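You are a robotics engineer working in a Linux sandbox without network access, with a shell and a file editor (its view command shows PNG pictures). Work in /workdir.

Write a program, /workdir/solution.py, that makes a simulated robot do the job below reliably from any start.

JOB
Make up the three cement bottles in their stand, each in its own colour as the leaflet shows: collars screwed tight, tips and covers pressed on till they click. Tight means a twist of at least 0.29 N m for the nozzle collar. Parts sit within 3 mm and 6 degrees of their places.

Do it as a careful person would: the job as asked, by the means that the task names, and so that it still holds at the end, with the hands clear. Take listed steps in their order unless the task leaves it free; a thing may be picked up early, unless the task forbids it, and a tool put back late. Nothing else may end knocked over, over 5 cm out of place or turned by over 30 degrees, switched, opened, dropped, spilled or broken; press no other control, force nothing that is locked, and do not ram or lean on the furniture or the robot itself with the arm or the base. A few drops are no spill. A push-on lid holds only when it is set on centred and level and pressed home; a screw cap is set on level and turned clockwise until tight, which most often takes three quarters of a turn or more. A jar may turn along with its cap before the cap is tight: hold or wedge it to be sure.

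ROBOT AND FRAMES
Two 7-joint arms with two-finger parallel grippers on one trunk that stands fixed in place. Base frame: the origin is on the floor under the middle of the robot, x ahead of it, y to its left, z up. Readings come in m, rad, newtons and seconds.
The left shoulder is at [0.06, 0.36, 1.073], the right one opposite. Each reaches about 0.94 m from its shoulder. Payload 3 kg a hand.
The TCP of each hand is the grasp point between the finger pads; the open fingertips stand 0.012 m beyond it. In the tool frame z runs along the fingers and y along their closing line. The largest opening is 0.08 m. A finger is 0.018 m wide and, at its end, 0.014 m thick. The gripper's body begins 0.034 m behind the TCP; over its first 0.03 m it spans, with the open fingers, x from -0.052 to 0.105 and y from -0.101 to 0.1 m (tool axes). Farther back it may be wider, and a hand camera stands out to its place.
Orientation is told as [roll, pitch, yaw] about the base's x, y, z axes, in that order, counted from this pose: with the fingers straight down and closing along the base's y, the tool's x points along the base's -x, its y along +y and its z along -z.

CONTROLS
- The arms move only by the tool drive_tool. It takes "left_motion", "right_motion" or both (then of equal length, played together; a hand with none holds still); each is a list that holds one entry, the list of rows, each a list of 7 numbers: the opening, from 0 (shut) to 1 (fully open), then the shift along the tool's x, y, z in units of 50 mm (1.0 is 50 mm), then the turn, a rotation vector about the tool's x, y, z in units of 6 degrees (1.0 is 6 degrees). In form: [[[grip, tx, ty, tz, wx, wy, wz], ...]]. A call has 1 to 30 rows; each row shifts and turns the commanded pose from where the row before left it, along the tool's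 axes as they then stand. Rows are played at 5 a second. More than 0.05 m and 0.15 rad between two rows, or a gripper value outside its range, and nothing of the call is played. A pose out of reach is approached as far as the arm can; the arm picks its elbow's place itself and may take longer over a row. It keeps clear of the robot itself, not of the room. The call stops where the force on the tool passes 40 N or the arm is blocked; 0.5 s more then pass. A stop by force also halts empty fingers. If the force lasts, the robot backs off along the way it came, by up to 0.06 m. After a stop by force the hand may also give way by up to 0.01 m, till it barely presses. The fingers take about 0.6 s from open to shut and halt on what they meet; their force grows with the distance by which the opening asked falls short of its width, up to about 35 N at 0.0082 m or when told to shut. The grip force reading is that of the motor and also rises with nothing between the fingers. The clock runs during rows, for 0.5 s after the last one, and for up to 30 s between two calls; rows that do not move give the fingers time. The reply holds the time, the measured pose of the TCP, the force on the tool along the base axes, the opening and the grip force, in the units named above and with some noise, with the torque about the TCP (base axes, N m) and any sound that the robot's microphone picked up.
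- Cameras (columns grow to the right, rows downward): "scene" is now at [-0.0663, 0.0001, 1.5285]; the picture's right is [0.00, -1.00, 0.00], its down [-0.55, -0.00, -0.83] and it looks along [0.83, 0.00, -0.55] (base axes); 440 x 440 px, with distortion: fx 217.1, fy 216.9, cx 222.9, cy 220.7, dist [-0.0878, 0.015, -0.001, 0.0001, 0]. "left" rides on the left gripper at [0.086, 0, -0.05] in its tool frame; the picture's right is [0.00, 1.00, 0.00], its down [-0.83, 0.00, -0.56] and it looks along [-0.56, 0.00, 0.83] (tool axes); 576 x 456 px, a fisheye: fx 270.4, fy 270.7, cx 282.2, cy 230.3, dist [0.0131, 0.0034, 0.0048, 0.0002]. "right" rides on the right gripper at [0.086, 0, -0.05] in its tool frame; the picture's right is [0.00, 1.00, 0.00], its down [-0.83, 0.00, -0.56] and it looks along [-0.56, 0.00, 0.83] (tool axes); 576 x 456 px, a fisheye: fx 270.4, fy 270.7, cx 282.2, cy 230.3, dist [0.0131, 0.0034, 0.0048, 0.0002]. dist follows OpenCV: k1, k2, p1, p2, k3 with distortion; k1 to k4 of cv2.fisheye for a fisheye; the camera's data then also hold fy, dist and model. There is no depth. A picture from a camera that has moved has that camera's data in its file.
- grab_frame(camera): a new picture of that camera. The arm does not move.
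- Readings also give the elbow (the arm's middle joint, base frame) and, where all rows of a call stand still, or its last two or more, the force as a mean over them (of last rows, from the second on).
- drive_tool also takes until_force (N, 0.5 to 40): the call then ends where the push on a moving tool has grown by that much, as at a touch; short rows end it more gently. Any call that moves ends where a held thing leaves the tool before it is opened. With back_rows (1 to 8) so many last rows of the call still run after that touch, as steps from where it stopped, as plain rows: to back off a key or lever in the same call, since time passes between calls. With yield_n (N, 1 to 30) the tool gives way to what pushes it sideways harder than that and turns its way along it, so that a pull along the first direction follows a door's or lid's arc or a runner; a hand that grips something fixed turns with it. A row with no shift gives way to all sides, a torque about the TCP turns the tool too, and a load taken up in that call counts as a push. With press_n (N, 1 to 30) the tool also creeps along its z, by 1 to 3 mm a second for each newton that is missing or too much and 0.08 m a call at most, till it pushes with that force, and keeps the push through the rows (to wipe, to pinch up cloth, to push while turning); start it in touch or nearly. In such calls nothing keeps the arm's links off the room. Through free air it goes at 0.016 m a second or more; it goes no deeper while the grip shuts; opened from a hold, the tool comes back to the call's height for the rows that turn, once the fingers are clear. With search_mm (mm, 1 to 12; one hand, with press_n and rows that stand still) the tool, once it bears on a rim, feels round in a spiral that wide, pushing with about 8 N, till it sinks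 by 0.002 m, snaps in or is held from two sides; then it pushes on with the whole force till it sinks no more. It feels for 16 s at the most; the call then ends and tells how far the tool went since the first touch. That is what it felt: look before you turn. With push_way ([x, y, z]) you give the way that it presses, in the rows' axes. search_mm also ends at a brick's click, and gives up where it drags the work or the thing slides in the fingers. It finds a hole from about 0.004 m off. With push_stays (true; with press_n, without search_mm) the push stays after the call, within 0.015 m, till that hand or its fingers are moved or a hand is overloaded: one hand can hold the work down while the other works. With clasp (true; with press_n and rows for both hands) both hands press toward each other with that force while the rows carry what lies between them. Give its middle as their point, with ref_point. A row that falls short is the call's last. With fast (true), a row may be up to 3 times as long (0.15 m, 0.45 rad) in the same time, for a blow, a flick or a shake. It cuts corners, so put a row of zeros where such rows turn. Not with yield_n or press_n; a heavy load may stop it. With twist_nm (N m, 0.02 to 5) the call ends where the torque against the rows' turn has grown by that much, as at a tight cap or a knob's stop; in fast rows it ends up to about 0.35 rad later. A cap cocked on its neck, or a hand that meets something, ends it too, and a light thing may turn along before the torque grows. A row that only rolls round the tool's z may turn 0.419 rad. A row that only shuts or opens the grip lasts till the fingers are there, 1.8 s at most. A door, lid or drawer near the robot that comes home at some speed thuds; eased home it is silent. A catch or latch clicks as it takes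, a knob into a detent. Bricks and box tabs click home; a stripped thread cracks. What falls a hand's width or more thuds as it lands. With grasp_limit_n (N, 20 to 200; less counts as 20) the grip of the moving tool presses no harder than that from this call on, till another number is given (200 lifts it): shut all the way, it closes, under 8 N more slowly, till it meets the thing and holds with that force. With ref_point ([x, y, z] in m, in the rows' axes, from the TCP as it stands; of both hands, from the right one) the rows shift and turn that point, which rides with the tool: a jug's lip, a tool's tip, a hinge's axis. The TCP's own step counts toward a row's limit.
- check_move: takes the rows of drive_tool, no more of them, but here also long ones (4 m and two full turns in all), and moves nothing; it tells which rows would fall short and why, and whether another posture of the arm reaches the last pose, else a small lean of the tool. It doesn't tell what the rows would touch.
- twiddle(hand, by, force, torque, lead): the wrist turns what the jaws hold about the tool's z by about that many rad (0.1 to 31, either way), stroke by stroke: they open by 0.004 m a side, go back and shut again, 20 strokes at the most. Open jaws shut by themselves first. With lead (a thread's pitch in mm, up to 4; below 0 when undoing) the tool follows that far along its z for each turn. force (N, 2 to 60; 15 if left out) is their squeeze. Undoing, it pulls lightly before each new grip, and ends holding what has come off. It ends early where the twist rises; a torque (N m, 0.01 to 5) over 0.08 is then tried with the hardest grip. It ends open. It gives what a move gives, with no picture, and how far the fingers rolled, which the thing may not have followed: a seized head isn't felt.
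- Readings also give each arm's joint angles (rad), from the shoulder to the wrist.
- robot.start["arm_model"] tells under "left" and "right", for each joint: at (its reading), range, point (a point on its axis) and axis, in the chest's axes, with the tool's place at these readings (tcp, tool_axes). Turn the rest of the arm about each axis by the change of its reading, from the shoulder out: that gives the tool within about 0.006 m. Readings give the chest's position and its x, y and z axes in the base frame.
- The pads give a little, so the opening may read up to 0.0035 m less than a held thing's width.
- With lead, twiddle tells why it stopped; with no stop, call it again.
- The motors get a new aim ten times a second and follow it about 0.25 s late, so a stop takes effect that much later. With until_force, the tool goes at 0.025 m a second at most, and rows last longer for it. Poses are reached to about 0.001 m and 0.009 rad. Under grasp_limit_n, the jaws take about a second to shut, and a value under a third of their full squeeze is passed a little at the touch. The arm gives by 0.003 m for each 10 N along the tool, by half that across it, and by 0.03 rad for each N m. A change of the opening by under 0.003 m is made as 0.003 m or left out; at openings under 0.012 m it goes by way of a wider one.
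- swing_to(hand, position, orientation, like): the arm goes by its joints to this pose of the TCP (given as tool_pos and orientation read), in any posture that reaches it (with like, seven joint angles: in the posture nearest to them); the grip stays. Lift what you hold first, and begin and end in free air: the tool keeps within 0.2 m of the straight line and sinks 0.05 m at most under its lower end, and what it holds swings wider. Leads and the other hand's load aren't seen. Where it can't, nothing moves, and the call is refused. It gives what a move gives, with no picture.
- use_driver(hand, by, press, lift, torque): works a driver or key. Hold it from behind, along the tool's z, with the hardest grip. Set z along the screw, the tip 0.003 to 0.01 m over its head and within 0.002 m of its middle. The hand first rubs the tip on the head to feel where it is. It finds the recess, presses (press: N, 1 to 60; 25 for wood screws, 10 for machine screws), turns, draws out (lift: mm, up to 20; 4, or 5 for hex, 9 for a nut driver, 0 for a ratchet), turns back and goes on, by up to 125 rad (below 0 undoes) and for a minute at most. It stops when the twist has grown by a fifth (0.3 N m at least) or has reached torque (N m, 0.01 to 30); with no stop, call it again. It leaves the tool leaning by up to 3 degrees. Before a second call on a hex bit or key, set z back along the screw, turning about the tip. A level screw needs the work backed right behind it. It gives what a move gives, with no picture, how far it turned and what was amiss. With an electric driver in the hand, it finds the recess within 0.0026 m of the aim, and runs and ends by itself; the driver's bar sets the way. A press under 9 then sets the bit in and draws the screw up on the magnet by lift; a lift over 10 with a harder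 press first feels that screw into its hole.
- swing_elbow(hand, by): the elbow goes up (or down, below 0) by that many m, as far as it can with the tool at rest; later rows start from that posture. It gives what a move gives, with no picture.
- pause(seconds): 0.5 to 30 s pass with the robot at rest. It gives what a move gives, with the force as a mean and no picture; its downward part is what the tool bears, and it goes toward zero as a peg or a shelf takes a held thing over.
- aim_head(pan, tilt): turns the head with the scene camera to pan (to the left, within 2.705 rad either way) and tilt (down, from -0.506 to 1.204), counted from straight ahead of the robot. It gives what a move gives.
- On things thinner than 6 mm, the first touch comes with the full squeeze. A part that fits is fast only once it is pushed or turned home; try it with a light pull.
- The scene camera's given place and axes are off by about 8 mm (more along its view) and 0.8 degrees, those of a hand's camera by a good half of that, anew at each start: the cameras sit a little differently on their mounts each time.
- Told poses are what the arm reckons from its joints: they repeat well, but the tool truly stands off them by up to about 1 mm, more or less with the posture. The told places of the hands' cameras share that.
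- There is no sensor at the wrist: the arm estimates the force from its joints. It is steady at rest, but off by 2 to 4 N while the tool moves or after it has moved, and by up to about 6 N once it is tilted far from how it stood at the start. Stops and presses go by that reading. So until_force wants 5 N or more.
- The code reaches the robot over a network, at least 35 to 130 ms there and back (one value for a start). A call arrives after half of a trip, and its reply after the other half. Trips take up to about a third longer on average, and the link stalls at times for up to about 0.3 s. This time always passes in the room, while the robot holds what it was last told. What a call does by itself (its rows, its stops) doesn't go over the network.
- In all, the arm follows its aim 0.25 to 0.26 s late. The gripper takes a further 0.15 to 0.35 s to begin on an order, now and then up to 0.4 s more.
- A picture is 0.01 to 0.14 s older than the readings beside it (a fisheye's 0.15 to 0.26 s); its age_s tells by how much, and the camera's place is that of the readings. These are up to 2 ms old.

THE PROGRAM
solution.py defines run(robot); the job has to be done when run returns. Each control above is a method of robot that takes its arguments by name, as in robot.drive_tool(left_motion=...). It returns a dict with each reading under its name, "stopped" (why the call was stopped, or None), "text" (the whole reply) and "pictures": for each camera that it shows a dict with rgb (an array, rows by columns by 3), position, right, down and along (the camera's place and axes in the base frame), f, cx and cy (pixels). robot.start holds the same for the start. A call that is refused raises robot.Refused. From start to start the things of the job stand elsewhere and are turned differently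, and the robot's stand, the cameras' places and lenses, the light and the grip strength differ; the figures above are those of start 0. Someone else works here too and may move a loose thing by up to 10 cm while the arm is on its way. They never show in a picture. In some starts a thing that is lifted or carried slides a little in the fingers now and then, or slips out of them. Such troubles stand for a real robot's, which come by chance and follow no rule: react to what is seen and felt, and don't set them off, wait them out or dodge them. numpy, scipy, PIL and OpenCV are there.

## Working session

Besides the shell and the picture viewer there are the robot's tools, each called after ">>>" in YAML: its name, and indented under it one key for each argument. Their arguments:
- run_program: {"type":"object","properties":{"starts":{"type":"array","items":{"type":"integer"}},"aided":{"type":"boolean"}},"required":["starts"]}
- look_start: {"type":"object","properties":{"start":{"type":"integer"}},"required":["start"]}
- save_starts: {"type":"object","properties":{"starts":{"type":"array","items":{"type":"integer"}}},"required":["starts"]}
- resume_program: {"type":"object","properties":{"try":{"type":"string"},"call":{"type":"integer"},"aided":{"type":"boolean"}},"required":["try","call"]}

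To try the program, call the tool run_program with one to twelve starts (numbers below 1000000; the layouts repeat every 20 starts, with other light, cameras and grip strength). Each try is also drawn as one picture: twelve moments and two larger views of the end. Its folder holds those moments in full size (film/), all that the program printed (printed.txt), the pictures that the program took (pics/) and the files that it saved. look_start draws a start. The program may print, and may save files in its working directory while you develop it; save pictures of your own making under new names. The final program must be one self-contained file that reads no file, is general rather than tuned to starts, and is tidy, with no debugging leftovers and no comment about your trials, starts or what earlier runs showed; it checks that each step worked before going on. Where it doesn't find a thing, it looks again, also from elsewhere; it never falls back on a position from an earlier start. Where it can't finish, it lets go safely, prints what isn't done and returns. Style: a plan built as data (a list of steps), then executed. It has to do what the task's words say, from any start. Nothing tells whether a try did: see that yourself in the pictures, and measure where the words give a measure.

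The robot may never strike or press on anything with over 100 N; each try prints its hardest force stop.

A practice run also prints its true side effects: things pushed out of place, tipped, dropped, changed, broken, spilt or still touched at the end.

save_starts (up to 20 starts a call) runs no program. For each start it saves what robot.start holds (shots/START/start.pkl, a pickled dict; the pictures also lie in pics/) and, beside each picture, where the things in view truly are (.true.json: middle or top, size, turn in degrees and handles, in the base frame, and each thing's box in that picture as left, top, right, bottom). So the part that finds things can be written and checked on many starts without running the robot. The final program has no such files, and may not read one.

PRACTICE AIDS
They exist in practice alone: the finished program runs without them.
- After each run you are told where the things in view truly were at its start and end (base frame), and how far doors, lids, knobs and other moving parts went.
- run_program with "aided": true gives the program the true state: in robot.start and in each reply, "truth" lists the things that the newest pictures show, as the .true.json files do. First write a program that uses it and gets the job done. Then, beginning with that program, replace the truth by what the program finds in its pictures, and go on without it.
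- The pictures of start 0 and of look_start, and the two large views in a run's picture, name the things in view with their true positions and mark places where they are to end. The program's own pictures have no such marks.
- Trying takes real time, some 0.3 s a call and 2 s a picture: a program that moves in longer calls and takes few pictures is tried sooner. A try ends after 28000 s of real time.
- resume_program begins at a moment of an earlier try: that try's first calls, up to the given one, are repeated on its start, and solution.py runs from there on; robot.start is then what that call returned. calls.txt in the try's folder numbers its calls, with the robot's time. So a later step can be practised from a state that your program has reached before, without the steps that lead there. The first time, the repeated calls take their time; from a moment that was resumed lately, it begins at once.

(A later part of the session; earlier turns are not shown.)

>>> run_program:
  starts: [28,29,30,31,32,33,34,35,36,37,38,39]
  aided: true

```text
start 28: the program ran to its end; ended at 1480 s after 1280 calls; force stops 0; side effects: none; picture: runs/037_start28/film.png
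truly, at the start (base frame, m): blue-banded bottle middle [0.72, 0.385, 0.766], turned -90.0 degrees; green-banded bottle middle [0.81, 0.33, 0.766], turned -90.0 degrees; yellow-banded bottle middle [0.81, 0.435, 0.766], turned -90.0 degrees; nozzle collar middle [0.83, -0.305, 0.743], turned -90.0 degrees; dispensing tip middle [0.75, -0.235, 0.752], turned -90.0 degrees; tip cover middle [0.68, -0.285, 0.75], turned -90.0 degrees; nozzle collar middle [0.83, -0.185, 0.743], turned -90.0 degrees; dispensing tip middle [0.75, -0.285, 0.752], turned -90.0 degrees; tip cover middle [0.68, -0.235, 0.75], turned -90.0 degrees; nozzle collar middle [0.83, -0.245, 0.743], turned -90.0 degrees; dispensing tip middle [0.75, -0.185, 0.752], turned -90.0 degrees; tip cover middle [0.68, -0.185, 0.75], turned -90.0 degrees; bottle stand middle [0.755, 0.055, 0.742], turned -90.0 degrees; cement bottle board middle [0.75, 0.055, 0.73], turned -90.0 degrees
truly, at the end (base frame, m): blue-banded bottle middle [0.756, 0.129, 0.772], turned -103.0 degrees; green-banded bottle middle [0.756, 0.054, 0.772], turned -83.0 degrees; yellow-banded bottle middle [0.757, -0.02, 0.772], turned -119.0 degrees; nozzle collar middle [0.756, 0.129, 0.815], turned -148.0 degrees; dispensing tip middle [0.756, 0.129, 0.84], turned 149.0 degrees; tip cover middle [0.756, 0.129, 0.849], turned 176.0 degrees; nozzle collar middle [0.756, 0.054, 0.815], turned -23.0 degrees; dispensing tip middle [0.756, 0.054, 0.84], turned -150.0 degrees; tip cover middle [0.756, 0.054, 0.849], turned -151.0 degrees; nozzle collar middle [0.757, -0.02, 0.815], turned -73.0 degrees; dispensing tip middle [0.757, -0.02, 0.841], turned -103.0 degrees; tip cover middle [0.757, -0.02, 0.849], turned -75.0 degrees
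The blue collar took a twist of about 0.52 N m.
The green collar took a twist of about 0.51 N m.
The yellow collar took a twist of about 0.46 N m.
press the blue tip on: the blue tip is not between the fingers
press the blue cover on: the blue cover is not between the fingers
All three bottles are made up.

start 29: the program ran to its end; ended at 1911 s after 1578 calls; force stops 0; side effects: none; picture: runs/037_start29/film.png
truly, at the start (base frame, m): blue-banded bottle middle [0.72, 0.385, 0.766], turned -90.0 degrees; green-banded bottle middle [0.81, 0.33, 0.766], turned -90.0 degrees; yellow-banded bottle middle [0.81, 0.435, 0.766], turned -90.0 degrees; nozzle collar middle [0.83, -0.305, 0.743], turned -90.0 degrees; dispensing tip middle [0.75, -0.235, 0.752], turned -90.0 degrees; tip cover middle [0.68, -0.285, 0.75], turned -90.0 degrees; nozzle collar middle [0.83, -0.185, 0.743], turned -90.0 degrees; dispensing tip middle [0.75, -0.285, 0.752], turned -90.0 degrees; tip cover middle [0.68, -0.235, 0.75], turned -90.0 degrees; nozzle collar middle [0.83, -0.245, 0.743], turned -90.0 degrees; dispensing tip middle [0.75, -0.185, 0.752], turned -90.0 degrees; tip cover middle [0.68, -0.185, 0.75], turned -90.0 degrees; bottle stand middle [0.755, 0.055, 0.742], turned -90.0 degrees; cement bottle board middle [0.75, 0.055, 0.73], turned -90.0 degrees
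truly, at the end (base frame, m): blue-banded bottle middle [0.757, 0.129, 0.772], turned -103.0 degrees; green-banded bottle middle [0.756, 0.054, 0.772], turned -90.0 degrees; yellow-banded bottle middle [0.756, -0.021, 0.772], turned -54.0 degrees; nozzle collar middle [0.757, 0.129, 0.815], turned -142.0 degrees; dispensing tip middle [0.757, 0.129, 0.841], turned 16.0 degrees; tip cover middle [0.757, 0.129, 0.849], turned -120.0 degrees; nozzle collar middle [0.756, 0.054, 0.815], turned -15.0 degrees; dispensing tip middle [0.756, 0.054, 0.841], turned -125.0 degrees; tip cover middle [0.756, 0.054, 0.849], turned -150.0 degrees; nozzle collar middle [0.756, -0.021, 0.815], turned -72.0 degrees; dispensing tip middle [0.757, -0.021, 0.841], turned -39.0 degrees; tip cover middle [0.757, -0.021, 0.849], turned -105.0 degrees
stand the yellow bottle in its pocket: the yellow bottle sits 3.0 mm and 6 degrees off
The blue collar took a twist of about 0.46 N m.
The green collar took a twist of about 0.52 N m.
The yellow collar took a twist of about 0.56 N m.
press the blue tip on: the blue tip is not between the fingers
press the blue tip on: the blue tip is not between the fingers
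press the yellow cover on: the yellow cover is not between the fingers
All three bottles are made up.

start 30: the program ran to its end; ended at 1883 s after 1618 calls; force stops 0; side effects: none; picture: runs/037_start30/film.png
truly, at the start (base frame, m): blue-banded bottle middle [0.72, 0.385, 0.766], turned -90.0 degrees; green-banded bottle middle [0.81, 0.33, 0.766], turned -90.0 degrees; yellow-banded bottle middle [0.81, 0.435, 0.766], turned -90.0 degrees; nozzle collar middle [0.83, -0.305, 0.743], turned -90.0 degrees; dispensing tip middle [0.75, -0.235, 0.752], turned -90.0 degrees; tip cover middle [0.68, -0.285, 0.75], turned -90.0 degrees; nozzle collar middle [0.83, -0.185, 0.743], turned -90.0 degrees; dispensing tip middle [0.75, -0.285, 0.752], turned -90.0 degrees; tip cover middle [0.68, -0.235, 0.75], turned -90.0 degrees; nozzle collar middle [0.83, -0.245, 0.743], turned -90.0 degrees; dispensing tip middle [0.75, -0.185, 0.752], turned -90.0 degrees; tip cover middle [0.68, -0.185, 0.75], turned -90.0 degrees; bottle stand middle [0.755, 0.055, 0.742], turned -90.0 degrees; cement bottle board middle [0.75, 0.055, 0.73], turned -90.0 degrees
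truly, at the end (base frame, m): blue-banded bottle middle [0.757, 0.129, 0.772], turned -100.0 degrees; green-banded bottle middle [0.757, 0.055, 0.772], turned -103.0 degrees; yellow-banded bottle middle [0.757, -0.021, 0.772], turned -119.0 degrees; nozzle collar middle [0.757, 0.129, 0.815], turned -144.0 degrees; dispensing tip middle [0.757, 0.129, 0.841], turned -151.0 degrees; tip cover middle [0.757, 0.129, 0.849], turned -150.0 degrees; nozzle collar middle [0.757, 0.055, 0.815], turned -42.0 degrees; dispensing tip middle [0.757, 0.055, 0.84], turned -137.0 degrees; tip cover middle [0.757, 0.055, 0.849], turned -150.0 degrees; nozzle collar middle [0.757, -0.021, 0.815], turned -72.0 degrees; dispensing tip middle [0.757, -0.021, 0.84], turned -89.0 degrees; tip cover middle [0.757, -0.021, 0.849], turned 121.0 degrees
stand the blue bottle in its pocket: the blue bottle stopped 17 mm short of the floor of its pocket
The blue collar took a twist of about 0.49 N m.
The green collar took a twist of about 0.45 N m.
The yellow collar took a twist of about 0.47 N m.
press the green tip on: the green tip is not between the fingers
press the yellow cover on: the yellow cover is not between the fingers
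All three bottles are made up.

start 31: the program ran to its end; ended at 1789 s after 1463 calls; force stops 0; side effects: none; picture: runs/037_start31/film.png
truly, at the start (base frame, m): blue-banded bottle middle [0.72, 0.385, 0.766], turned -90.0 degrees; green-banded bottle middle [0.81, 0.33, 0.766], turned -90.0 degrees; yellow-banded bottle middle [0.81, 0.435, 0.766], turned -90.0 degrees; nozzle collar middle [0.83, -0.305, 0.743], turned -90.0 degrees; dispensing tip middle [0.75, -0.235, 0.752], turned -90.0 degrees; tip cover middle [0.68, -0.285, 0.75], turned -90.0 degrees; nozzle collar middle [0.83, -0.185, 0.743], turned -90.0 degrees; dispensing tip middle [0.75, -0.285, 0.752], turned -90.0 degrees; tip cover middle [0.68, -0.235, 0.75], turned -90.0 degrees; nozzle collar middle [0.83, -0.245, 0.743], turned -90.0 degrees; dispensing tip middle [0.75, -0.185, 0.752], turned -90.0 degrees; tip cover middle [0.68, -0.185, 0.75], turned -90.0 degrees; bottle stand middle [0.755, 0.055, 0.742], turned -90.0 degrees; cement bottle board middle [0.75, 0.055, 0.73], turned -90.0 degrees
truly, at the end (base frame, m): blue-banded bottle middle [0.756, 0.129, 0.772], turned -103.0 degrees; green-banded bottle middle [0.755, 0.054, 0.772], turned -90.0 degrees; yellow-banded bottle middle [0.755, -0.02, 0.772], turned -123.0 degrees; nozzle collar middle [0.756, 0.129, 0.815], turned -147.0 degrees; dispensing tip middle [0.756, 0.129, 0.841], turned 16.0 degrees; tip cover middle [0.756, 0.129, 0.849], turned -121.0 degrees; nozzle collar middle [0.755, 0.054, 0.815], turned -31.0 degrees; dispensing tip middle [0.755, 0.054, 0.84], turned -151.0 degrees; tip cover middle [0.755, 0.054, 0.849], turned -150.0 degrees; nozzle collar middle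 [0.755, -0.02, 0.815], turned -63.0 degrees; dispensing tip middle [0.755, -0.02, 0.84], turned -74.0 degrees; tip cover middle [0.755, -0.02, 0.849], turned 8.0 degrees
The blue collar took a twist of about 0.55 N m.
The green collar took a twist of about 0.52 N m.
The yellow collar took a twist of about 0.46 N m.
press the blue tip on: the blue tip is not between the fingers
press the yellow cover on: the yellow cover is not between the fingers
All three bottles are made up.

start 32: the program ran to its end; ended at 1883 s after 1569 calls; force stops 0; side effects: none; picture: runs/037_start32/film.png
truly, at the start (base frame, m): blue-banded bottle middle [0.72, 0.385, 0.766], turned -90.0 degrees; green-banded bottle middle [0.81, 0.33, 0.766], turned -90.0 degrees; yellow-banded bottle middle [0.81, 0.435, 0.766], turned -90.0 degrees; nozzle collar middle [0.83, -0.305, 0.743], turned -90.0 degrees; dispensing tip middle [0.75, -0.235, 0.752], turned -90.0 degrees; tip cover middle [0.68, -0.285, 0.75], turned -90.0 degrees; nozzle collar middle [0.83, -0.185, 0.743], turned -90.0 degrees; dispensing tip middle [0.75, -0.285, 0.752], turned -90.0 degrees; tip cover middle [0.68, -0.235, 0.75], turned -90.0 degrees; nozzle collar middle [0.83, -0.245, 0.743], turned -90.0 degrees; dispensing tip middle [0.75, -0.185, 0.752], turned -90.0 degrees; tip cover middle [0.68, -0.185, 0.75], turned -90.0 degrees; bottle stand middle [0.755, 0.055, 0.742], turned -90.0 degrees; cement bottle board middle [0.75, 0.055, 0.73], turned -90.0 degrees
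truly, at the end (base frame, m): blue-banded bottle middle [0.757, 0.129, 0.772], turned -103.0 degrees; green-banded bottle middle [0.757, 0.054, 0.772], turned -85.0 degrees; yellow-banded bottle middle [0.757, -0.02, 0.772], turned -120.0 degrees; nozzle collar middle [0.757, 0.129, 0.815], turned -149.0 degrees; dispensing tip middle [0.757, 0.129, 0.841], turned -150.0 degrees; tip cover middle [0.757, 0.129, 0.849], turned 9.0 degrees; nozzle collar middle [0.757, 0.054, 0.815], turned -27.0 degrees; dispensing tip middle [0.757, 0.054, 0.84], turned -150.0 degrees; tip cover middle [0.757, 0.054, 0.849], turned -150.0 degrees; nozzle collar middle [0.757, -0.02, 0.815], turned -49.0 degrees; dispensing tip middle [0.757, -0.02, 0.841], turned -126.0 degrees; tip cover middle [0.757, -0.02, 0.849], turned -74.0 degrees
The blue collar took a twist of about 0.47 N m.
The green collar took a twist of about 0.52 N m.
The yellow collar took a twist of about 0.46 N m.
press the yellow tip on: the yellow tip is not between the fingers
press the blue cover on: the blue cover is not between the fingers
press the blue cover on: the right hand was stopped: stopped in row 3 (right hand): the arm was blocked (forearm on something outside); the commanded pose is now the measured one
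All three bottles are made up.

start 33: the program ran to its end; ended at 2023 s after 1665 calls; force stops 0; side effects: none; picture: runs/037_start33/film.png
truly, at the start (base frame, m): blue-banded bottle middle [0.72, 0.385, 0.766], turned -90.0 degrees; green-banded bottle middle [0.81, 0.33, 0.766], turned -90.0 degrees; yellow-banded bottle middle [0.81, 0.435, 0.766], turned -90.0 degrees; nozzle collar middle [0.83, -0.305, 0.743], turned -90.0 degrees; dispensing tip middle [0.75, -0.235, 0.752], turned -90.0 degrees; tip cover middle [0.68, -0.285, 0.75], turned -90.0 degrees; nozzle collar middle [0.83, -0.185, 0.743], turned -90.0 degrees; dispensing tip middle [0.75, -0.285, 0.752], turned -90.0 degrees; tip cover middle [0.68, -0.235, 0.75], turned -90.0 degrees; nozzle collar middle [0.83, -0.245, 0.743], turned -90.0 degrees; dispensing tip middle [0.75, -0.185, 0.752], turned -90.0 degrees; tip cover middle [0.68, -0.185, 0.75], turned -90.0 degrees; bottle stand middle [0.755, 0.055, 0.742], turned -90.0 degrees; cement bottle board middle [0.75, 0.055, 0.73], turned -90.0 degrees
truly, at the end (base frame, m): blue-banded bottle middle [0.757, 0.129, 0.772], turned -99.0 degrees; green-banded bottle middle [0.757, 0.053, 0.772], turned -87.0 degrees; yellow-banded bottle middle [0.757, -0.021, 0.772], turned -123.0 degrees; nozzle collar middle [0.757, 0.129, 0.815], turned -145.0 degrees; dispensing tip middle [0.758, 0.129, 0.841], turned -75.0 degrees; tip cover middle [0.758, 0.129, 0.849], turned -120.0 degrees; nozzle collar middle [0.757, 0.053, 0.815], turned -13.0 degrees; dispensing tip middle [0.757, 0.054, 0.841], turned -152.0 degrees; tip cover middle [0.757, 0.054, 0.849], turned -121.0 degrees; nozzle collar middle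 [0.757, -0.021, 0.815], turned -45.0 degrees; dispensing tip middle [0.757, -0.021, 0.84], turned -121.0 degrees; tip cover middle [0.757, -0.021, 0.849], turned 134.0 degrees
The blue collar took a twist of about 0.49 N m.
The green collar took a twist of about 0.55 N m.
The yellow collar took a twist of about 0.44 N m.
press the blue tip on: the blue tip is not between the fingers
press the green cover on: the green cover is not between the fingers
press the yellow cover on: the yellow cover is not between the fingers
All three bottles are made up.

start 34: the program ran to its end; ended at 1547 s after 1292 calls; force stops 0; side effects: none; picture: runs/037_start34/film.png
truly, at the start (base frame, m): blue-banded bottle middle [0.72, 0.385, 0.766], turned -90.0 degrees; green-banded bottle middle [0.81, 0.33, 0.766], turned -90.0 degrees; yellow-banded bottle middle [0.81, 0.435, 0.766], turned -90.0 degrees; nozzle collar middle [0.83, -0.305, 0.743], turned -90.0 degrees; dispensing tip middle [0.75, -0.235, 0.752], turned -90.0 degrees; tip cover middle [0.68, -0.285, 0.75], turned -90.0 degrees; nozzle collar middle [0.83, -0.185, 0.743], turned -90.0 degrees; dispensing tip middle [0.75, -0.285, 0.752], turned -90.0 degrees; tip cover middle [0.68, -0.235, 0.75], turned -90.0 degrees; nozzle collar middle [0.83, -0.245, 0.743], turned -90.0 degrees; dispensing tip middle [0.75, -0.185, 0.752], turned -90.0 degrees; tip cover middle [0.68, -0.185, 0.75], turned -90.0 degrees; bottle stand middle [0.755, 0.055, 0.742], turned -90.0 degrees; cement bottle board middle [0.75, 0.055, 0.73], turned -90.0 degrees
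truly, at the end (base frame, m): blue-banded bottle middle [0.757, 0.129, 0.772], turned -106.0 degrees; green-banded bottle middle [0.757, 0.054, 0.772], turned -82.0 degrees; yellow-banded bottle middle [0.756, -0.02, 0.772], turned -118.0 degrees; nozzle collar middle [0.757, 0.129, 0.815], turned -153.0 degrees; dispensing tip middle [0.757, 0.129, 0.841], turned -2.0 degrees; tip cover middle [0.757, 0.129, 0.849], turned -135.0 degrees; nozzle collar middle [0.757, 0.054, 0.815], turned -22.0 degrees; dispensing tip middle [0.757, 0.054, 0.84], turned -151.0 degrees; tip cover middle [0.757, 0.054, 0.849], turned -148.0 degrees; nozzle collar middle [0.756, -0.02, 0.815], turned -59.0 degrees; dispensing tip middle [0.756, -0.02, 0.84], turned -77.0 degrees; tip cover middle [0.756, -0.02, 0.849], turned -75.0 degrees
The blue collar took a twist of about 0.52 N m.
The green collar took a twist of about 0.49 N m.
The yellow collar took a twist of about 0.58 N m.
press the blue tip on: the blue tip is not between the fingers
press the green cover on: the green cover is not between the fingers
All three bottles are made up.

start 35: the program ran to its end; ended at 1552 s after 1362 calls; force stops 0; side effects: none; picture: runs/037_start35/film.png
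truly, at the start (base frame, m): blue-banded bottle middle [0.72, 0.385, 0.766], turned -90.0 degrees; green-banded bottle middle [0.81, 0.33, 0.766], turned -90.0 degrees; yellow-banded bottle middle [0.81, 0.435, 0.766], turned -90.0 degrees; nozzle collar middle [0.83, -0.305, 0.743], turned -90.0 degrees; dispensing tip middle [0.75, -0.235, 0.752], turned -90.0 degrees; tip cover middle [0.68, -0.285, 0.75], turned -90.0 degrees; nozzle collar middle [0.83, -0.185, 0.743], turned -90.0 degrees; dispensing tip middle [0.75, -0.285, 0.752], turned -90.0 degrees; tip cover middle [0.68, -0.235, 0.75], turned -90.0 degrees; nozzle collar middle [0.83, -0.245, 0.743], turned -90.0 degrees; dispensing tip middle [0.75, -0.185, 0.752], turned -90.0 degrees; tip cover middle [0.68, -0.185, 0.75], turned -90.0 degrees; bottle stand middle [0.755, 0.055, 0.742], turned -90.0 degrees; cement bottle board middle [0.75, 0.055, 0.73], turned -90.0 degrees
truly, at the end (base frame, m): blue-banded bottle middle [0.756, 0.13, 0.772], turned -102.0 degrees; green-banded bottle middle [0.756, 0.054, 0.772], turned -99.0 degrees; yellow-banded bottle middle [0.756, -0.02, 0.772], turned -125.0 degrees; nozzle collar middle [0.756, 0.13, 0.815], turned -146.0 degrees; dispensing tip middle [0.756, 0.13, 0.841], turned -150.0 degrees; tip cover middle [0.68, -0.285, 0.75], turned -90.0 degrees; nozzle collar middle [0.756, 0.054, 0.815], turned -39.0 degrees; dispensing tip middle [0.756, 0.054, 0.84], turned 134.0 degrees; tip cover middle [0.756, 0.054, 0.849], turned -121.0 degrees; nozzle collar middle [0.756, -0.02, 0.815], turned -78.0 degrees; dispensing tip middle [0.756, -0.02, 0.84], turned -44.0 degrees; tip cover middle [0.756, -0.02, 0.849], turned -75.0 degrees
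The blue collar took a twist of about 0.57 N m.
The green collar took a twist of about 0.57 N m.
The yellow collar took a twist of about 0.43 N m.
press the green tip on: the green tip is not between the fingers
press the blue cover on: the right hand was stopped: stopped in row 5 (right hand): the arm was blocked (forearm on something outside); the commanded pose is now the measured one
back off: the right hand was stopped: stopped in row 2 (right hand): the arm was blocked; the commanded pose is now the measured one
press the blue cover on: the right hand was stopped: stopped in row 2 (right hand): the arm was blocked (forearm on something outside); the commanded pose is now the measured one
press the blue cover on: the right hand was stopped: stopped in row 2 (right hand): the arm was blocked (forearm on something outside); the commanded pose is now the measured one
press the blue cover on: the right hand was stopped: stopped in row 1 (right hand): the arm was blocked (forearm on something outside); the commanded pose is now the measured one
press the blue cover on: the right hand was stopped: stopped in row 1 (right hand): the arm was blocked (forearm on something outside); the commanded pose is now the measured one
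press the blue cover on: the right hand was stopped: stopped in row 1 (right hand): the arm was blocked (forearm on something outside); the commanded pose is now the measured one
Not done: press the blue cover on

start 36: the program ran to its end; ended at 1756 s after 1456 calls; force stops 0; side effects: none; picture: runs/037_start36/film.png
truly, at the start (base frame, m): blue-banded bottle middle [0.72, 0.385, 0.766], turned -90.0 degrees; green-banded bottle middle [0.81, 0.33, 0.766], turned -90.0 degrees; yellow-banded bottle middle [0.81, 0.435, 0.766], turned -90.0 degrees; nozzle collar middle [0.83, -0.305, 0.743], turned -90.0 degrees; dispensing tip middle [0.75, -0.235, 0.752], turned -90.0 degrees; tip cover middle [0.68, -0.285, 0.75], turned -90.0 degrees; nozzle collar middle [0.83, -0.185, 0.743], turned -90.0 degrees; dispensing tip middle [0.75, -0.285, 0.752], turned -90.0 degrees; tip cover middle [0.68, -0.235, 0.75], turned -90.0 degrees; nozzle collar middle [0.83, -0.245, 0.743], turned -90.0 degrees; dispensing tip middle [0.75, -0.185, 0.752], turned -90.0 degrees; tip cover middle [0.68, -0.185, 0.75], turned -90.0 degrees; bottle stand middle [0.755, 0.055, 0.742], turned -90.0 degrees; cement bottle board middle [0.75, 0.055, 0.73], turned -90.0 degrees
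truly, at the end (base frame, m): blue-banded bottle middle [0.756, 0.129, 0.772], turned -87.0 degrees; green-banded bottle middle [0.757, 0.054, 0.772], turned -81.0 degrees; yellow-banded bottle middle [0.756, -0.021, 0.772], turned -120.0 degrees; nozzle collar middle [0.756, 0.129, 0.815], turned -136.0 degrees; dispensing tip middle [0.757, 0.129, 0.84], turned -121.0 degrees; tip cover middle [0.757, 0.129, 0.849], turned -161.0 degrees; nozzle collar middle [0.757, 0.054, 0.815], turned -21.0 degrees; dispensing tip middle [0.757, 0.054, 0.841], turned -150.0 degrees; tip cover middle [0.757, 0.054, 0.849], turned -151.0 degrees; nozzle collar middle [0.756, -0.021, 0.815], turned -74.0 degrees; dispensing tip middle [0.757, -0.021, 0.84], turned -89.0 degrees; tip cover middle [0.757, -0.021, 0.849], turned -75.0 degrees
The blue collar took a twist of about 0.58 N m.
The green collar took a twist of about 0.49 N m.
The yellow collar took a twist of about 0.56 N m.
press the blue tip on: the blue tip is not between the fingers
press the blue cover on: the blue cover is not between the fingers
All three bottles are made up.

start 37: the program ran to its end; ended at 1887 s after 1499 calls; force stops 0; side effects: none; picture: runs/037_start37/film.png
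truly, at the start (base frame, m): blue-banded bottle middle [0.72, 0.385, 0.766], turned -90.0 degrees; green-banded bottle middle [0.81, 0.33, 0.766], turned -90.0 degrees; yellow-banded bottle middle [0.81, 0.435, 0.766], turned -90.0 degrees; nozzle collar middle [0.83, -0.305, 0.743], turned -90.0 degrees; dispensing tip middle [0.75, -0.235, 0.752], turned -90.0 degrees; tip cover middle [0.68, -0.285, 0.75], turned -90.0 degrees; nozzle collar middle [0.83, -0.185, 0.743], turned -90.0 degrees; dispensing tip middle [0.75, -0.285, 0.752], turned -90.0 degrees; tip cover middle [0.68, -0.235, 0.75], turned -90.0 degrees; nozzle collar middle [0.83, -0.245, 0.743], turned -90.0 degrees; dispensing tip middle [0.75, -0.185, 0.752], turned -90.0 degrees; tip cover middle [0.68, -0.185, 0.75], turned -90.0 degrees; bottle stand middle [0.755, 0.055, 0.742], turned -90.0 degrees
truly, at the end (base frame, m): blue-banded bottle middle [0.757, 0.128, 0.772], turned -102.0 degrees; green-banded bottle middle [0.757, 0.054, 0.772], turned -82.0 degrees; yellow-banded bottle middle [0.757, -0.02, 0.772], turned -124.0 degrees; nozzle collar middle [0.757, 0.128, 0.815], turned -148.0 degrees; dispensing tip middle [0.757, 0.128, 0.841], turned -149.0 degrees; tip cover middle [0.757, 0.128, 0.849], turned -150.0 degrees; nozzle collar middle [0.757, 0.054, 0.815], turned -23.0 degrees; dispensing tip middle [0.757, 0.054, 0.84], turned -117.0 degrees; tip cover middle [0.757, 0.054, 0.849], turned -25.0 degrees; nozzle collar middle [0.757, -0.02, 0.815], turned -64.0 degrees; dispensing tip middle [0.757, -0.02, 0.84], turned -119.0 degrees; tip cover middle [0.757, -0.02, 0.849], turned -75.0 degrees
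The blue collar took a twist of about 0.53 N m.
The green collar took a twist of about 0.51 N m.
The yellow collar took a twist of about 0.49 N m.
press the green tip on: the green tip is not between the fingers
press the green cover on: the green cover is not between the fingers
All three bottles are made up.

start 38: the program ran to its end; ended at 1655 s after 1441 calls; force stops 0; side effects: none; picture: runs/037_start38/film.png
truly, at the start (base frame, m): blue-banded bottle middle [0.72, 0.385, 0.766], turned -90.0 degrees; green-banded bottle middle [0.81, 0.33, 0.766], turned -90.0 degrees; yellow-banded bottle middle [0.81, 0.435, 0.766], turned -90.0 degrees; nozzle collar middle [0.83, -0.305, 0.743], turned -90.0 degrees; dispensing tip middle [0.75, -0.235, 0.752], turned -90.0 degrees; tip cover middle [0.68, -0.285, 0.75], turned -90.0 degrees; nozzle collar middle [0.83, -0.185, 0.743], turned -90.0 degrees; dispensing tip middle [0.75, -0.285, 0.752], turned -90.0 degrees; tip cover middle [0.68, -0.235, 0.75], turned -90.0 degrees; nozzle collar middle [0.83, -0.245, 0.743], turned -90.0 degrees; dispensing tip middle [0.75, -0.185, 0.752], turned -90.0 degrees; tip cover middle [0.68, -0.185, 0.75], turned -90.0 degrees; bottle stand middle [0.755, 0.055, 0.742], turned -90.0 degrees; cement bottle board middle [0.75, 0.055, 0.73], turned -90.0 degrees
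truly, at the end (base frame, m): blue-banded bottle middle [0.757, 0.129, 0.772], turned -109.0 degrees; green-banded bottle middle [0.756, 0.054, 0.772], turned -166.0 degrees; yellow-banded bottle middle [0.756, -0.021, 0.772], turned -115.0 degrees; nozzle collar middle [0.757, 0.129, 0.815], turned -140.0 degrees; dispensing tip middle [0.757, 0.129, 0.841], turned -126.0 degrees; tip cover middle [0.757, 0.129, 0.849], turned -150.0 degrees; nozzle collar middle [0.756, 0.054, 0.815], turned -105.0 degrees; dispensing tip middle [0.756, 0.054, 0.84], turned -150.0 degrees; tip cover middle [0.756, 0.054, 0.849], turned -123.0 degrees; nozzle collar middle [0.756, -0.021, 0.815], turned -54.0 degrees; dispensing tip middle [0.756, -0.021, 0.84], turned -15.0 degrees; tip cover middle [0.756, -0.021, 0.849], turned -112.0 degrees
The blue collar took a twist of about 0.54 N m.
The green collar took a twist of about 0.55 N m.
The yellow collar took a twist of about 0.55 N m.
press the blue tip on: the blue tip is not between the fingers
press the green cover on: the green cover is not between the fingers
press the yellow cover on: the yellow cover is not between the fingers
All three bottles are made up.

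start 39: the program ran to its end; ended at 1773 s after 1401 calls; force stops 0; side effects: none; picture: runs/037_start39/film.png
truly, at the start (base frame, m): blue-banded bottle middle [0.72, 0.385, 0.766], turned -90.0 degrees; green-banded bottle middle [0.81, 0.33, 0.766], turned -90.0 degrees; yellow-banded bottle middle [0.81, 0.435, 0.766], turned -90.0 degrees; nozzle collar middle [0.83, -0.305, 0.743], turned -90.0 degrees; dispensing tip middle [0.75, -0.235, 0.752], turned -90.0 degrees; tip cover middle [0.68, -0.285, 0.75], turned -90.0 degrees; nozzle collar middle [0.83, -0.185, 0.743], turned -90.0 degrees; dispensing tip middle [0.75, -0.285, 0.752], turned -90.0 degrees; tip cover middle [0.68, -0.235, 0.75], turned -90.0 degrees; nozzle collar middle [0.83, -0.245, 0.743], turned -90.0 degrees; dispensing tip middle [0.75, -0.185, 0.752], turned -90.0 degrees; tip cover middle [0.68, -0.185, 0.75], turned -90.0 degrees; bottle stand middle [0.755, 0.055, 0.742], turned -90.0 degrees; cement bottle board middle [0.75, 0.055, 0.73], turned -90.0 degrees
truly, at the end (base frame, m): blue-banded bottle middle [0.756, 0.128, 0.772], turned -100.0 degrees; green-banded bottle middle [0.756, 0.053, 0.772], turned -86.0 degrees; yellow-banded bottle middle [0.756, -0.021, 0.772], turned -121.0 degrees; nozzle collar middle [0.756, 0.128, 0.815], turned -146.0 degrees; dispensing tip middle [0.756, 0.128, 0.841], turned -126.0 degrees; tip cover middle [0.68, -0.285, 0.75], turned -90.0 degrees; nozzle collar middle [0.756, 0.053, 0.815], turned -43.0 degrees; dispensing tip middle [0.756, 0.053, 0.841], turned -150.0 degrees; tip cover middle [0.68, -0.235, 0.75], turned -90.0 degrees; nozzle collar middle [0.756, -0.021, 0.815], turned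 -80.0 degrees; dispensing tip middle [0.756, -0.021, 0.84], turned 0.0 degrees; tip cover middle [0.757, -0.021, 0.849], turned -75.0 degrees
ar took a twist of about 0.42 N m.
press the yellow tip on: the yellow tip is not between the fingers
press the yellow tip on: the yellow tip is not between the fingers
press the yellow tip on: the right hand was stopped: stopped in row 4 (right hand): the arm was blocked (forearm on something outside); the commanded pose is now the measured one
press the blue cover on: the right hand was stopped: stopped in row 3 (right hand): the arm was blocked (forearm on something outside); the commanded pose is now the measured one
press the blue cover on: the right hand was stopped: stopped in row 2 (right hand): the arm was blocked (forearm on something outside); the commanded pose is now the measured one
press the blue cover on: the right hand was stopped: stopped in row 3 (right hand): the arm was blocked (forearm on something outside); the commanded pose is now the measured one
press the blue cover on: the right hand was stopped: stopped in row 2 (right hand): the arm was blocked (forearm on something outside); the commanded pose is now the measured one
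press the blue cover on: the right hand was stopped: stopped in row 2 (right hand): the arm was blocked (forearm on something outside); the commanded pose is now the measured one
press the blue cover on: the right hand was stopped: stopped in row 2 (right hand): the arm was blocked (forearm on something outside); the commanded pose is now the measured one
press the green cover on: the right hand was stopped: stopped in row 5 (right hand): the arm was blocked (forearm on something outside); the commanded pose is now the measured one
press the green cover on: the right hand was stopped: stopped in row 2 (right hand): the arm was blocked (forearm on something outside); the commanded pose is now the measured one
press the green cover on: the right hand was stopped: stopped in row 3 (right hand): the arm was blocked; the commanded pose is now the measured one
press the green cover on: the right hand was stopped: stopped in row 3 (right hand): the arm was blocked (forearm on something outside); the commanded pose is now the measured one
press the green cover on: the right hand was stopped: stopped in row 2 (right hand): the arm was blocked; the commanded pose is now the measured one
press the green cover on: the right hand was stopped: stopped in row 3 (right hand): the arm was blocked (forearm on something outside); the commanded pose is now the measured one
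Not done: press the blue cover on; press the green cover on
```

```bash
cd /workdir; f() { sed -e 's/ w [0-9.]*//' -e 's/ rows//' -e 's/ F \[[^]]*\]//' | cut -c1-150; }; for s in 32 35 39; do echo "--- $s"; n=$(grep -n "stopped in row.*blocked" runs/037_start$s/trace.txt | head -1 | cut -d: -f1); sed -n "1,$((n+6))p" runs/037_start$s/trace.txt | grep right | tail -24 | f; done
```

```text
--- 32
#1290 right 1 at [709, -331, 778] yaw -15 lean [0, 0] q [0.72, 0.95, -0.76, 1.74, 0.87, 0.83, -0.2] elbow [0.32, -0.21, 1.21] 
#1291 right 1 at [709, -331, 779] yaw -15 lean [0, 0] q [0.72, 0.95, -0.76, 1.74, 0.87, 0.83, -0.19] elbow [0.32, -0.21, 1.21] 
#1292 right 1 at [709, -331, 779] yaw -15 lean [0, 0] q [0.73, 0.95, -0.76, 1.74, 0.87, 0.81, -0.19] elbow [0.32, -0.21, 1.21] 
#1293 right 1 at [709, -331, 778] yaw -15 lean [0, 0] q [0.73, 0.96, -0.76, 1.74, 0.86, 0.83, -0.19] elbow [0.32, -0.21, 1.21] 
#1296 right 9 at [709, -331, 745] yaw -15 lean [0, 0] q [0.68, 1.01, -0.7, 1.7, 0.9, 0.78, -0.21] elbow [0.33, -0.21, 1.19] 
#1297 right 1 at [709, -331, 744] yaw -15 lean [0, 0] q [0.68, 1.01, -0.7, 1.7, 0.9, 0.78, -0.21] elbow [0.33, -0.21, 1.19] 
#1298 right 1 at [709, -331, 744] yaw -15 lean [0, 0] q [0.68, 1.01, -0.7, 1.7, 0.9, 0.78, -0.21] elbow [0.33, -0.21, 1.19] 
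#1299 right 1 at [708, -330, 743] yaw -15 lean [0, 0] q [0.68, 1.01, -0.7, 1.71, 0.9, 0.77, -0.21] elbow [0.33, -0.21, 1.19] 
#1300 right 1 at [709, -331, 744] yaw -15 lean [0, 0] q [0.69, 1.01, -0.71, 1.7, 0.89, 0.78, -0.2] elbow [0.33, -0.21, 1.19] 
#1301 right 1 at [709, -331, 744] yaw -15 lean [0, 0] q [0.69, 1.01, -0.71, 1.7, 0.89, 0.78, -0.19] elbow [0.33, -0.21, 1.19] 
#1302 right 6 at [709, -331, 773] yaw -15 lean [0, 0] q [0.71, 0.96, -0.74, 1.73, 0.85, 0.81, -0.18] elbow [0.32, -0.21, 1.21] 
#1303 right 2 at [708, -332, 794] yaw -15 lean [0, 0] q [0.74, 0.92, -0.78, 1.75, 0.84, 0.84, -0.17] elbow [0.31, -0.21, 1.22] 
#1304 right 5 at [680, -170, 793] yaw 3 lean [0, 0] q [0.94, 0.88, -0.7, 1.76, 0.78, 0.8, -0.22] elbow [0.27, -0.16, 1.23] 
#1305 right 5 at [652, -8, 794] yaw 22 lean [0, 0] q [1.06, 0.94, -0.64, 1.58, 0.7, 0.86, -0.24] elbow [0.25, -0.13, 1.2] 
#1306 right 2 at [640, 57, 795] yaw 30 lean [0, 0] q [1.08, 0.99, -0.59, 1.46, 0.64, 0.89, -0.23] elbow [0.24, -0.12, 1.19] 
#1307 right 2 at [640, 58, 763] yaw 30 lean [0, 0] q [1.07, 1.06, -0.58, 1.42, 0.68, 0.87, -0.24] elbow [0.25, -0.11, 1.17] 
#1308 right 12 at [641, 57, 743] yaw 30 lean [0, 0] q [1.06, 1.09, -0.56, 1.4, 0.69, 0.84, -0.24] elbow [0.25, -0.11, 1.16] stopped in row 12 (right h
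#1309 right 1 at [641, 57, 743] yaw 30 lean [0, 0] q [1.06, 1.09, -0.56, 1.4, 0.69, 0.84, -0.24] elbow [0.25, -0.11, 1.16] 
#1310 right 1 at [641, 57, 742] yaw 30 lean [0, 0] q [1.06, 1.1, -0.56, 1.4, 0.69, 0.84, -0.24] elbow [0.25, -0.11, 1.16] 
#1311 right 6 at [640, 57, 782] yaw 30 lean [0, 0] q [1.08, 1.02, -0.58, 1.44, 0.65, 0.88, -0.23] elbow [0.25, -0.11, 1.18] 
#1312 right 10 at [641, 58, 967] yaw 30 lean [0, 0] q [1.16, 0.75, -0.73, 1.43, 0.52, 1.15, -0.17] elbow [0.21, -0.14, 1.26] 
#1313 right 5 at [594, -101, 967] yaw 18 lean [0, 0] q [1.31, 0.41, -0.92, 2.0, 0.41, 0.93, -0.14] elbow [0.17, -0.21, 1.34] 
#1314 right 5 at [547, -258, 967] yaw 7 lean [0, 0] q [1.47, -0.02, -1.27, 2.37, -0.03, 0.78, 0.11] elbow [0.14, -0.35, 1.39] 
#1315 right 3 at [524, -337, 967] yaw 1 lean [-1, 0] q [1.2, -0.22, -1.15, 2.46, -0.3, 0.8, 0.25] elbow [0.12, -0.42, 1.39] stopped in row 3 (right ha
--- 35
#1194 right 2 at [755, -20, 845] yaw 0 lean [0, -24] q [0.51, 0.84, -0.06, 1.52, -0.35, 0.44, 0.77] elbow [0.32, -0.22, 1.22] 
#1195 right 2 at [755, -21, 845] yaw 0 lean [0, -24] q [0.51, 0.84, -0.06, 1.52, -0.35, 0.43, 0.77] elbow [0.32, -0.22, 1.22] 
#1196 right 2 at [754, -21, 843] yaw 0 lean [0, -24] q [0.51, 0.84, -0.06, 1.52, -0.35, 0.43, 0.77] elbow [0.32, -0.22, 1.22] 
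#1197 right 2 at [755, -20, 843] yaw 0 lean [0, -24] q [0.51, 0.84, -0.06, 1.52, -0.35, 0.42, 0.77] elbow [0.32, -0.22, 1.22] 
#1198 right 2 at [754, -21, 842] yaw 0 lean [0, -24] q [0.51, 0.84, -0.06, 1.52, -0.35, 0.42, 0.77] elbow [0.32, -0.22, 1.22] 
#1199 right 2 at [755, -21, 839] yaw 0 lean [0, -24] q [0.51, 0.85, -0.06, 1.52, -0.35, 0.42, 0.77] elbow [0.32, -0.22, 1.22] 
#1200 right 2 at [754, -21, 839] yaw 0 lean [0, -24] q [0.51, 0.85, -0.06, 1.52, -0.35, 0.41, 0.78] elbow [0.32, -0.22, 1.22] 
#1201 right 3 at [753, -21, 839] yaw 0 lean [0, -24] q [0.51, 0.85, -0.06, 1.52, -0.35, 0.42, 0.77] elbow [0.32, -0.22, 1.22] 
#1202 right 1 at [753, -21, 838] yaw 0 lean [0, -24] q [0.51, 0.85, -0.06, 1.52, -0.35, 0.42, 0.77] elbow [0.32, -0.22, 1.22] 
#1203 right 6 at [754, -22, 878] yaw 0 lean [0, -24] q [0.5, 0.77, -0.05, 1.54, -0.34, 0.48, 0.74] elbow [0.31, -0.23, 1.24] 
#1204 right 1 at [741, -46, 877] yaw -0 lean [0, -24] q [0.49, 0.71, -0.06, 1.66, -0.35, 0.42, 0.75] elbow [0.3, -0.24, 1.26] 
#1207 right 2 at [741, 4, 877] yaw -0 lean [0, -23] q [0.55, 0.78, -0.06, 1.53, -0.34, 0.5, 0.79] elbow [0.3, -0.22, 1.24] 
#1210 right 1 at [741, 4, 877] yaw -0 lean [0, -23] q [0.55, 0.78, -0.06, 1.53, -0.34, 0.5, 0.79] elbow [0.3, -0.22, 1.24] 
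#1211 right 5 at [731, -86, 878] yaw 26 lean [7, -16] q [0.16, 0.67, 0.24, 1.74, -0.3, 0.45, 0.12] elbow [0.31, -0.3, 1.27] 
#1212 right 0 at [730, -86, 878] yaw 26 lean [7, -17] q [0.16, 0.67, 0.24, 1.74, -0.3, 0.45, 0.12] elbow [0.31, -0.3, 1.27] 
#1213 right 5 at [720, -177, 878] yaw 53 lean [13, -10] q [-0.24, 0.64, 0.52, 1.86, -0.22, 0.51, -0.59] elbow [0.31, -0.38, 1.28] 
#1214 right 0 at [720, -176, 878] yaw 53 lean [13, -10] q [-0.13, 0.61, 0.41, 1.86, -0.07, 0.5, -0.68] elbow [0.31, -0.36, 1.29] 
#1215 right 5 at [709, -265, 879] yaw 79 lean [20, -3] q [-0.49, 0.65, 0.63, 1.87, -0.02, 0.67, -1.34] elbow [0.3, -0.43, 1.29] stopped in row 5 (righ
#1216 right 5 at [709, -265, 882] yaw 79 lean [20, -3] q [-0.49, 0.64, 0.63, 1.87, -0.01, 0.67, -1.34] elbow [0.3, -0.43, 1.29] stopped in row 2 (righ
#1217 right 3 at [709, -264, 884] yaw 81 lean [21, -2] q [-0.45, 0.62, 0.59, 1.86, 0.04, 0.69, -1.41] elbow [0.3, -0.42, 1.29] stopped in row 2 (right
#1218 right 5 at [709, -264, 919] yaw 81 lean [20, -2] q [-0.47, 0.56, 0.61, 1.86, 0.06, 0.75, -1.41] elbow [0.28, -0.42, 1.3] 
#1219 right 2 at [707, -281, 919] yaw 86 lean [22, -1] q [-0.52, 0.57, 0.63, 1.85, 0.07, 0.78, -1.52] elbow [0.28, -0.43, 1.3] stopped in row 2 (right
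#1220 right 1 at [706, -280, 921] yaw 87 lean [22, -1] q [-0.47, 0.55, 0.58, 1.84, 0.12, 0.8, -1.58] elbow [0.28, -0.42, 1.31] stopped in row 1 (right
#1221 right 1 at [705, -295, 921] yaw 89 lean [23, 0] q [-0.51, 0.56, 0.59, 1.84, 0.14, 0.82, -1.65] elbow [0.28, -0.43, 1.3] stopped in row 1 (right 
--- 39
#1208 right 1 at [657, 50, 744] yaw -18 lean [-8, -27] q [1.3, 1.18, -0.73, 1.58, 0.52, 0.39, 0.87] elbow [0.2, -0.07, 1.14] 
#1209 right 1 at [656, 50, 744] yaw -18 lean [-9, -27] q [1.3, 1.18, -0.73, 1.58, 0.51, 0.4, 0.87] elbow [0.2, -0.07, 1.14] 
#1210 right 1 at [658, 50, 746] yaw -18 lean [-9, -27] q [1.3, 1.18, -0.74, 1.58, 0.51, 0.41, 0.87] elbow [0.2, -0.07, 1.14] 
#1211 right 1 at [656, 51, 744] yaw -19 lean [-9, -27] q [1.3, 1.18, -0.73, 1.58, 0.52, 0.4, 0.87] elbow [0.2, -0.07, 1.14] 
#1212 right 1 at [656, 50, 744] yaw -19 lean [-9, -27] q [1.29, 1.18, -0.73, 1.58, 0.52, 0.4, 0.87] elbow [0.2, -0.07, 1.14] 
#1213 right 6 at [657, 50, 773] yaw -19 lean [-9, -27] q [1.33, 1.14, -0.77, 1.62, 0.54, 0.44, 0.84] elbow [0.19, -0.07, 1.15] 
#1214 right 1 at [657, 50, 783] yaw -19 lean [-9, -26] q [1.34, 1.12, -0.78, 1.63, 0.53, 0.44, 0.84] elbow [0.19, -0.07, 1.16] 
#1215 right 5 at [652, 53, 783] yaw 10 lean [-17, -27] q [1.35, 1.13, -0.8, 1.58, 0.29, 0.56, 0.53] elbow [0.19, -0.07, 1.16] 
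#1216 right 5 at [646, 53, 783] yaw 39 lean [-25, -27] q [1.33, 1.14, -0.77, 1.51, 0.07, 0.7, 0.18] elbow [0.19, -0.07, 1.15] 
#1217 right 5 at [641, 56, 783] yaw 68 lean [-32, -27] q [1.3, 1.16, -0.73, 1.4, -0.08, 0.87, -0.24] elbow [0.2, -0.07, 1.14] 
#1218 right 5 at [636, 57, 783] yaw 97 lean [-40, -27] q [1.24, 1.19, -0.65, 1.28, -0.23, 1.06, -0.67] elbow [0.21, -0.08, 1.13] 
#1219 right 4 at [631, 59, 782] yaw 120 lean [-46, -27] q [1.2, 1.23, -0.59, 1.16, -0.33, 1.21, -1.04] elbow [0.22, -0.08, 1.11] 
#1220 right 1 at [632, 59, 765] yaw 120 lean [-46, -27] q [1.19, 1.27, -0.58, 1.13, -0.33, 1.21, -1.03] elbow [0.22, -0.08, 1.1] 
#1221 right 13 at [631, 59, 747] yaw 120 lean [-46, -27] q [1.17, 1.31, -0.57, 1.09, -0.32, 1.21, -1.02] elbow [0.23, -0.08, 1.09] stopped in row 12 (
#1222 right 1 at [632, 59, 747] yaw 120 lean [-46, -27] q [1.17, 1.31, -0.57, 1.09, -0.32, 1.21, -1.02] elbow [0.23, -0.08, 1.09] 
#1223 right 1 at [632, 59, 747] yaw 120 lean [-46, -27] q [1.17, 1.31, -0.57, 1.09, -0.32, 1.21, -1.02] elbow [0.23, -0.08, 1.09] 
#1224 right 6 at [632, 59, 787] yaw 120 lean [-46, -27] q [1.2, 1.22, -0.58, 1.17, -0.35, 1.22, -1.04] elbow [0.22, -0.08, 1.12] 
#1225 right 10 at [632, 59, 967] yaw 120 lean [-46, -27] q [1.27, 0.92, -0.65, 1.27, -0.41, 1.36, -1.18] elbow [0.2, -0.1, 1.21] 
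#1226 right 5 at [609, -26, 967] yaw 95 lean [-37, -21] q [1.36, 0.62, -0.76, 1.75, -0.36, 1.07, -0.78] elbow [0.16, -0.14, 1.3] 
#1227 right 5 at [586, -114, 967] yaw 70 lean [-27, -16] q [1.43, 0.38, -0.91, 2.08, -0.32, 0.87, -0.46] elbow [0.15, -0.21, 1.35] 
#1228 right 5 at [563, -200, 968] yaw 45 lean [-17, -10] q [1.43, 0.13, -1.05, 2.3, -0.34, 0.76, -0.16] elbow [0.14, -0.29, 1.38] 
#1229 right 5 at [541, -286, 968] yaw 20 lean [-8, -4] q [1.36, -0.14, -1.18, 2.43, -0.4, 0.76, 0.13] elbow [0.13, -0.39, 1.39] 
#1230 right 0 at [541, -286, 968] yaw 20 lean [-8, -4] q [1.36, -0.13, -1.18, 2.43, -0.4, 0.76, 0.13] elbow [0.13, -0.39, 1.39] 
#1231 right 4 at [525, -337, 966] yaw 6 lean [-2, -1] q [1.18, -0.22, -1.12, 2.48, -0.34, 0.77, 0.21] elbow [0.11, -0.42, 1.39] stopped in row 4 (righ
```

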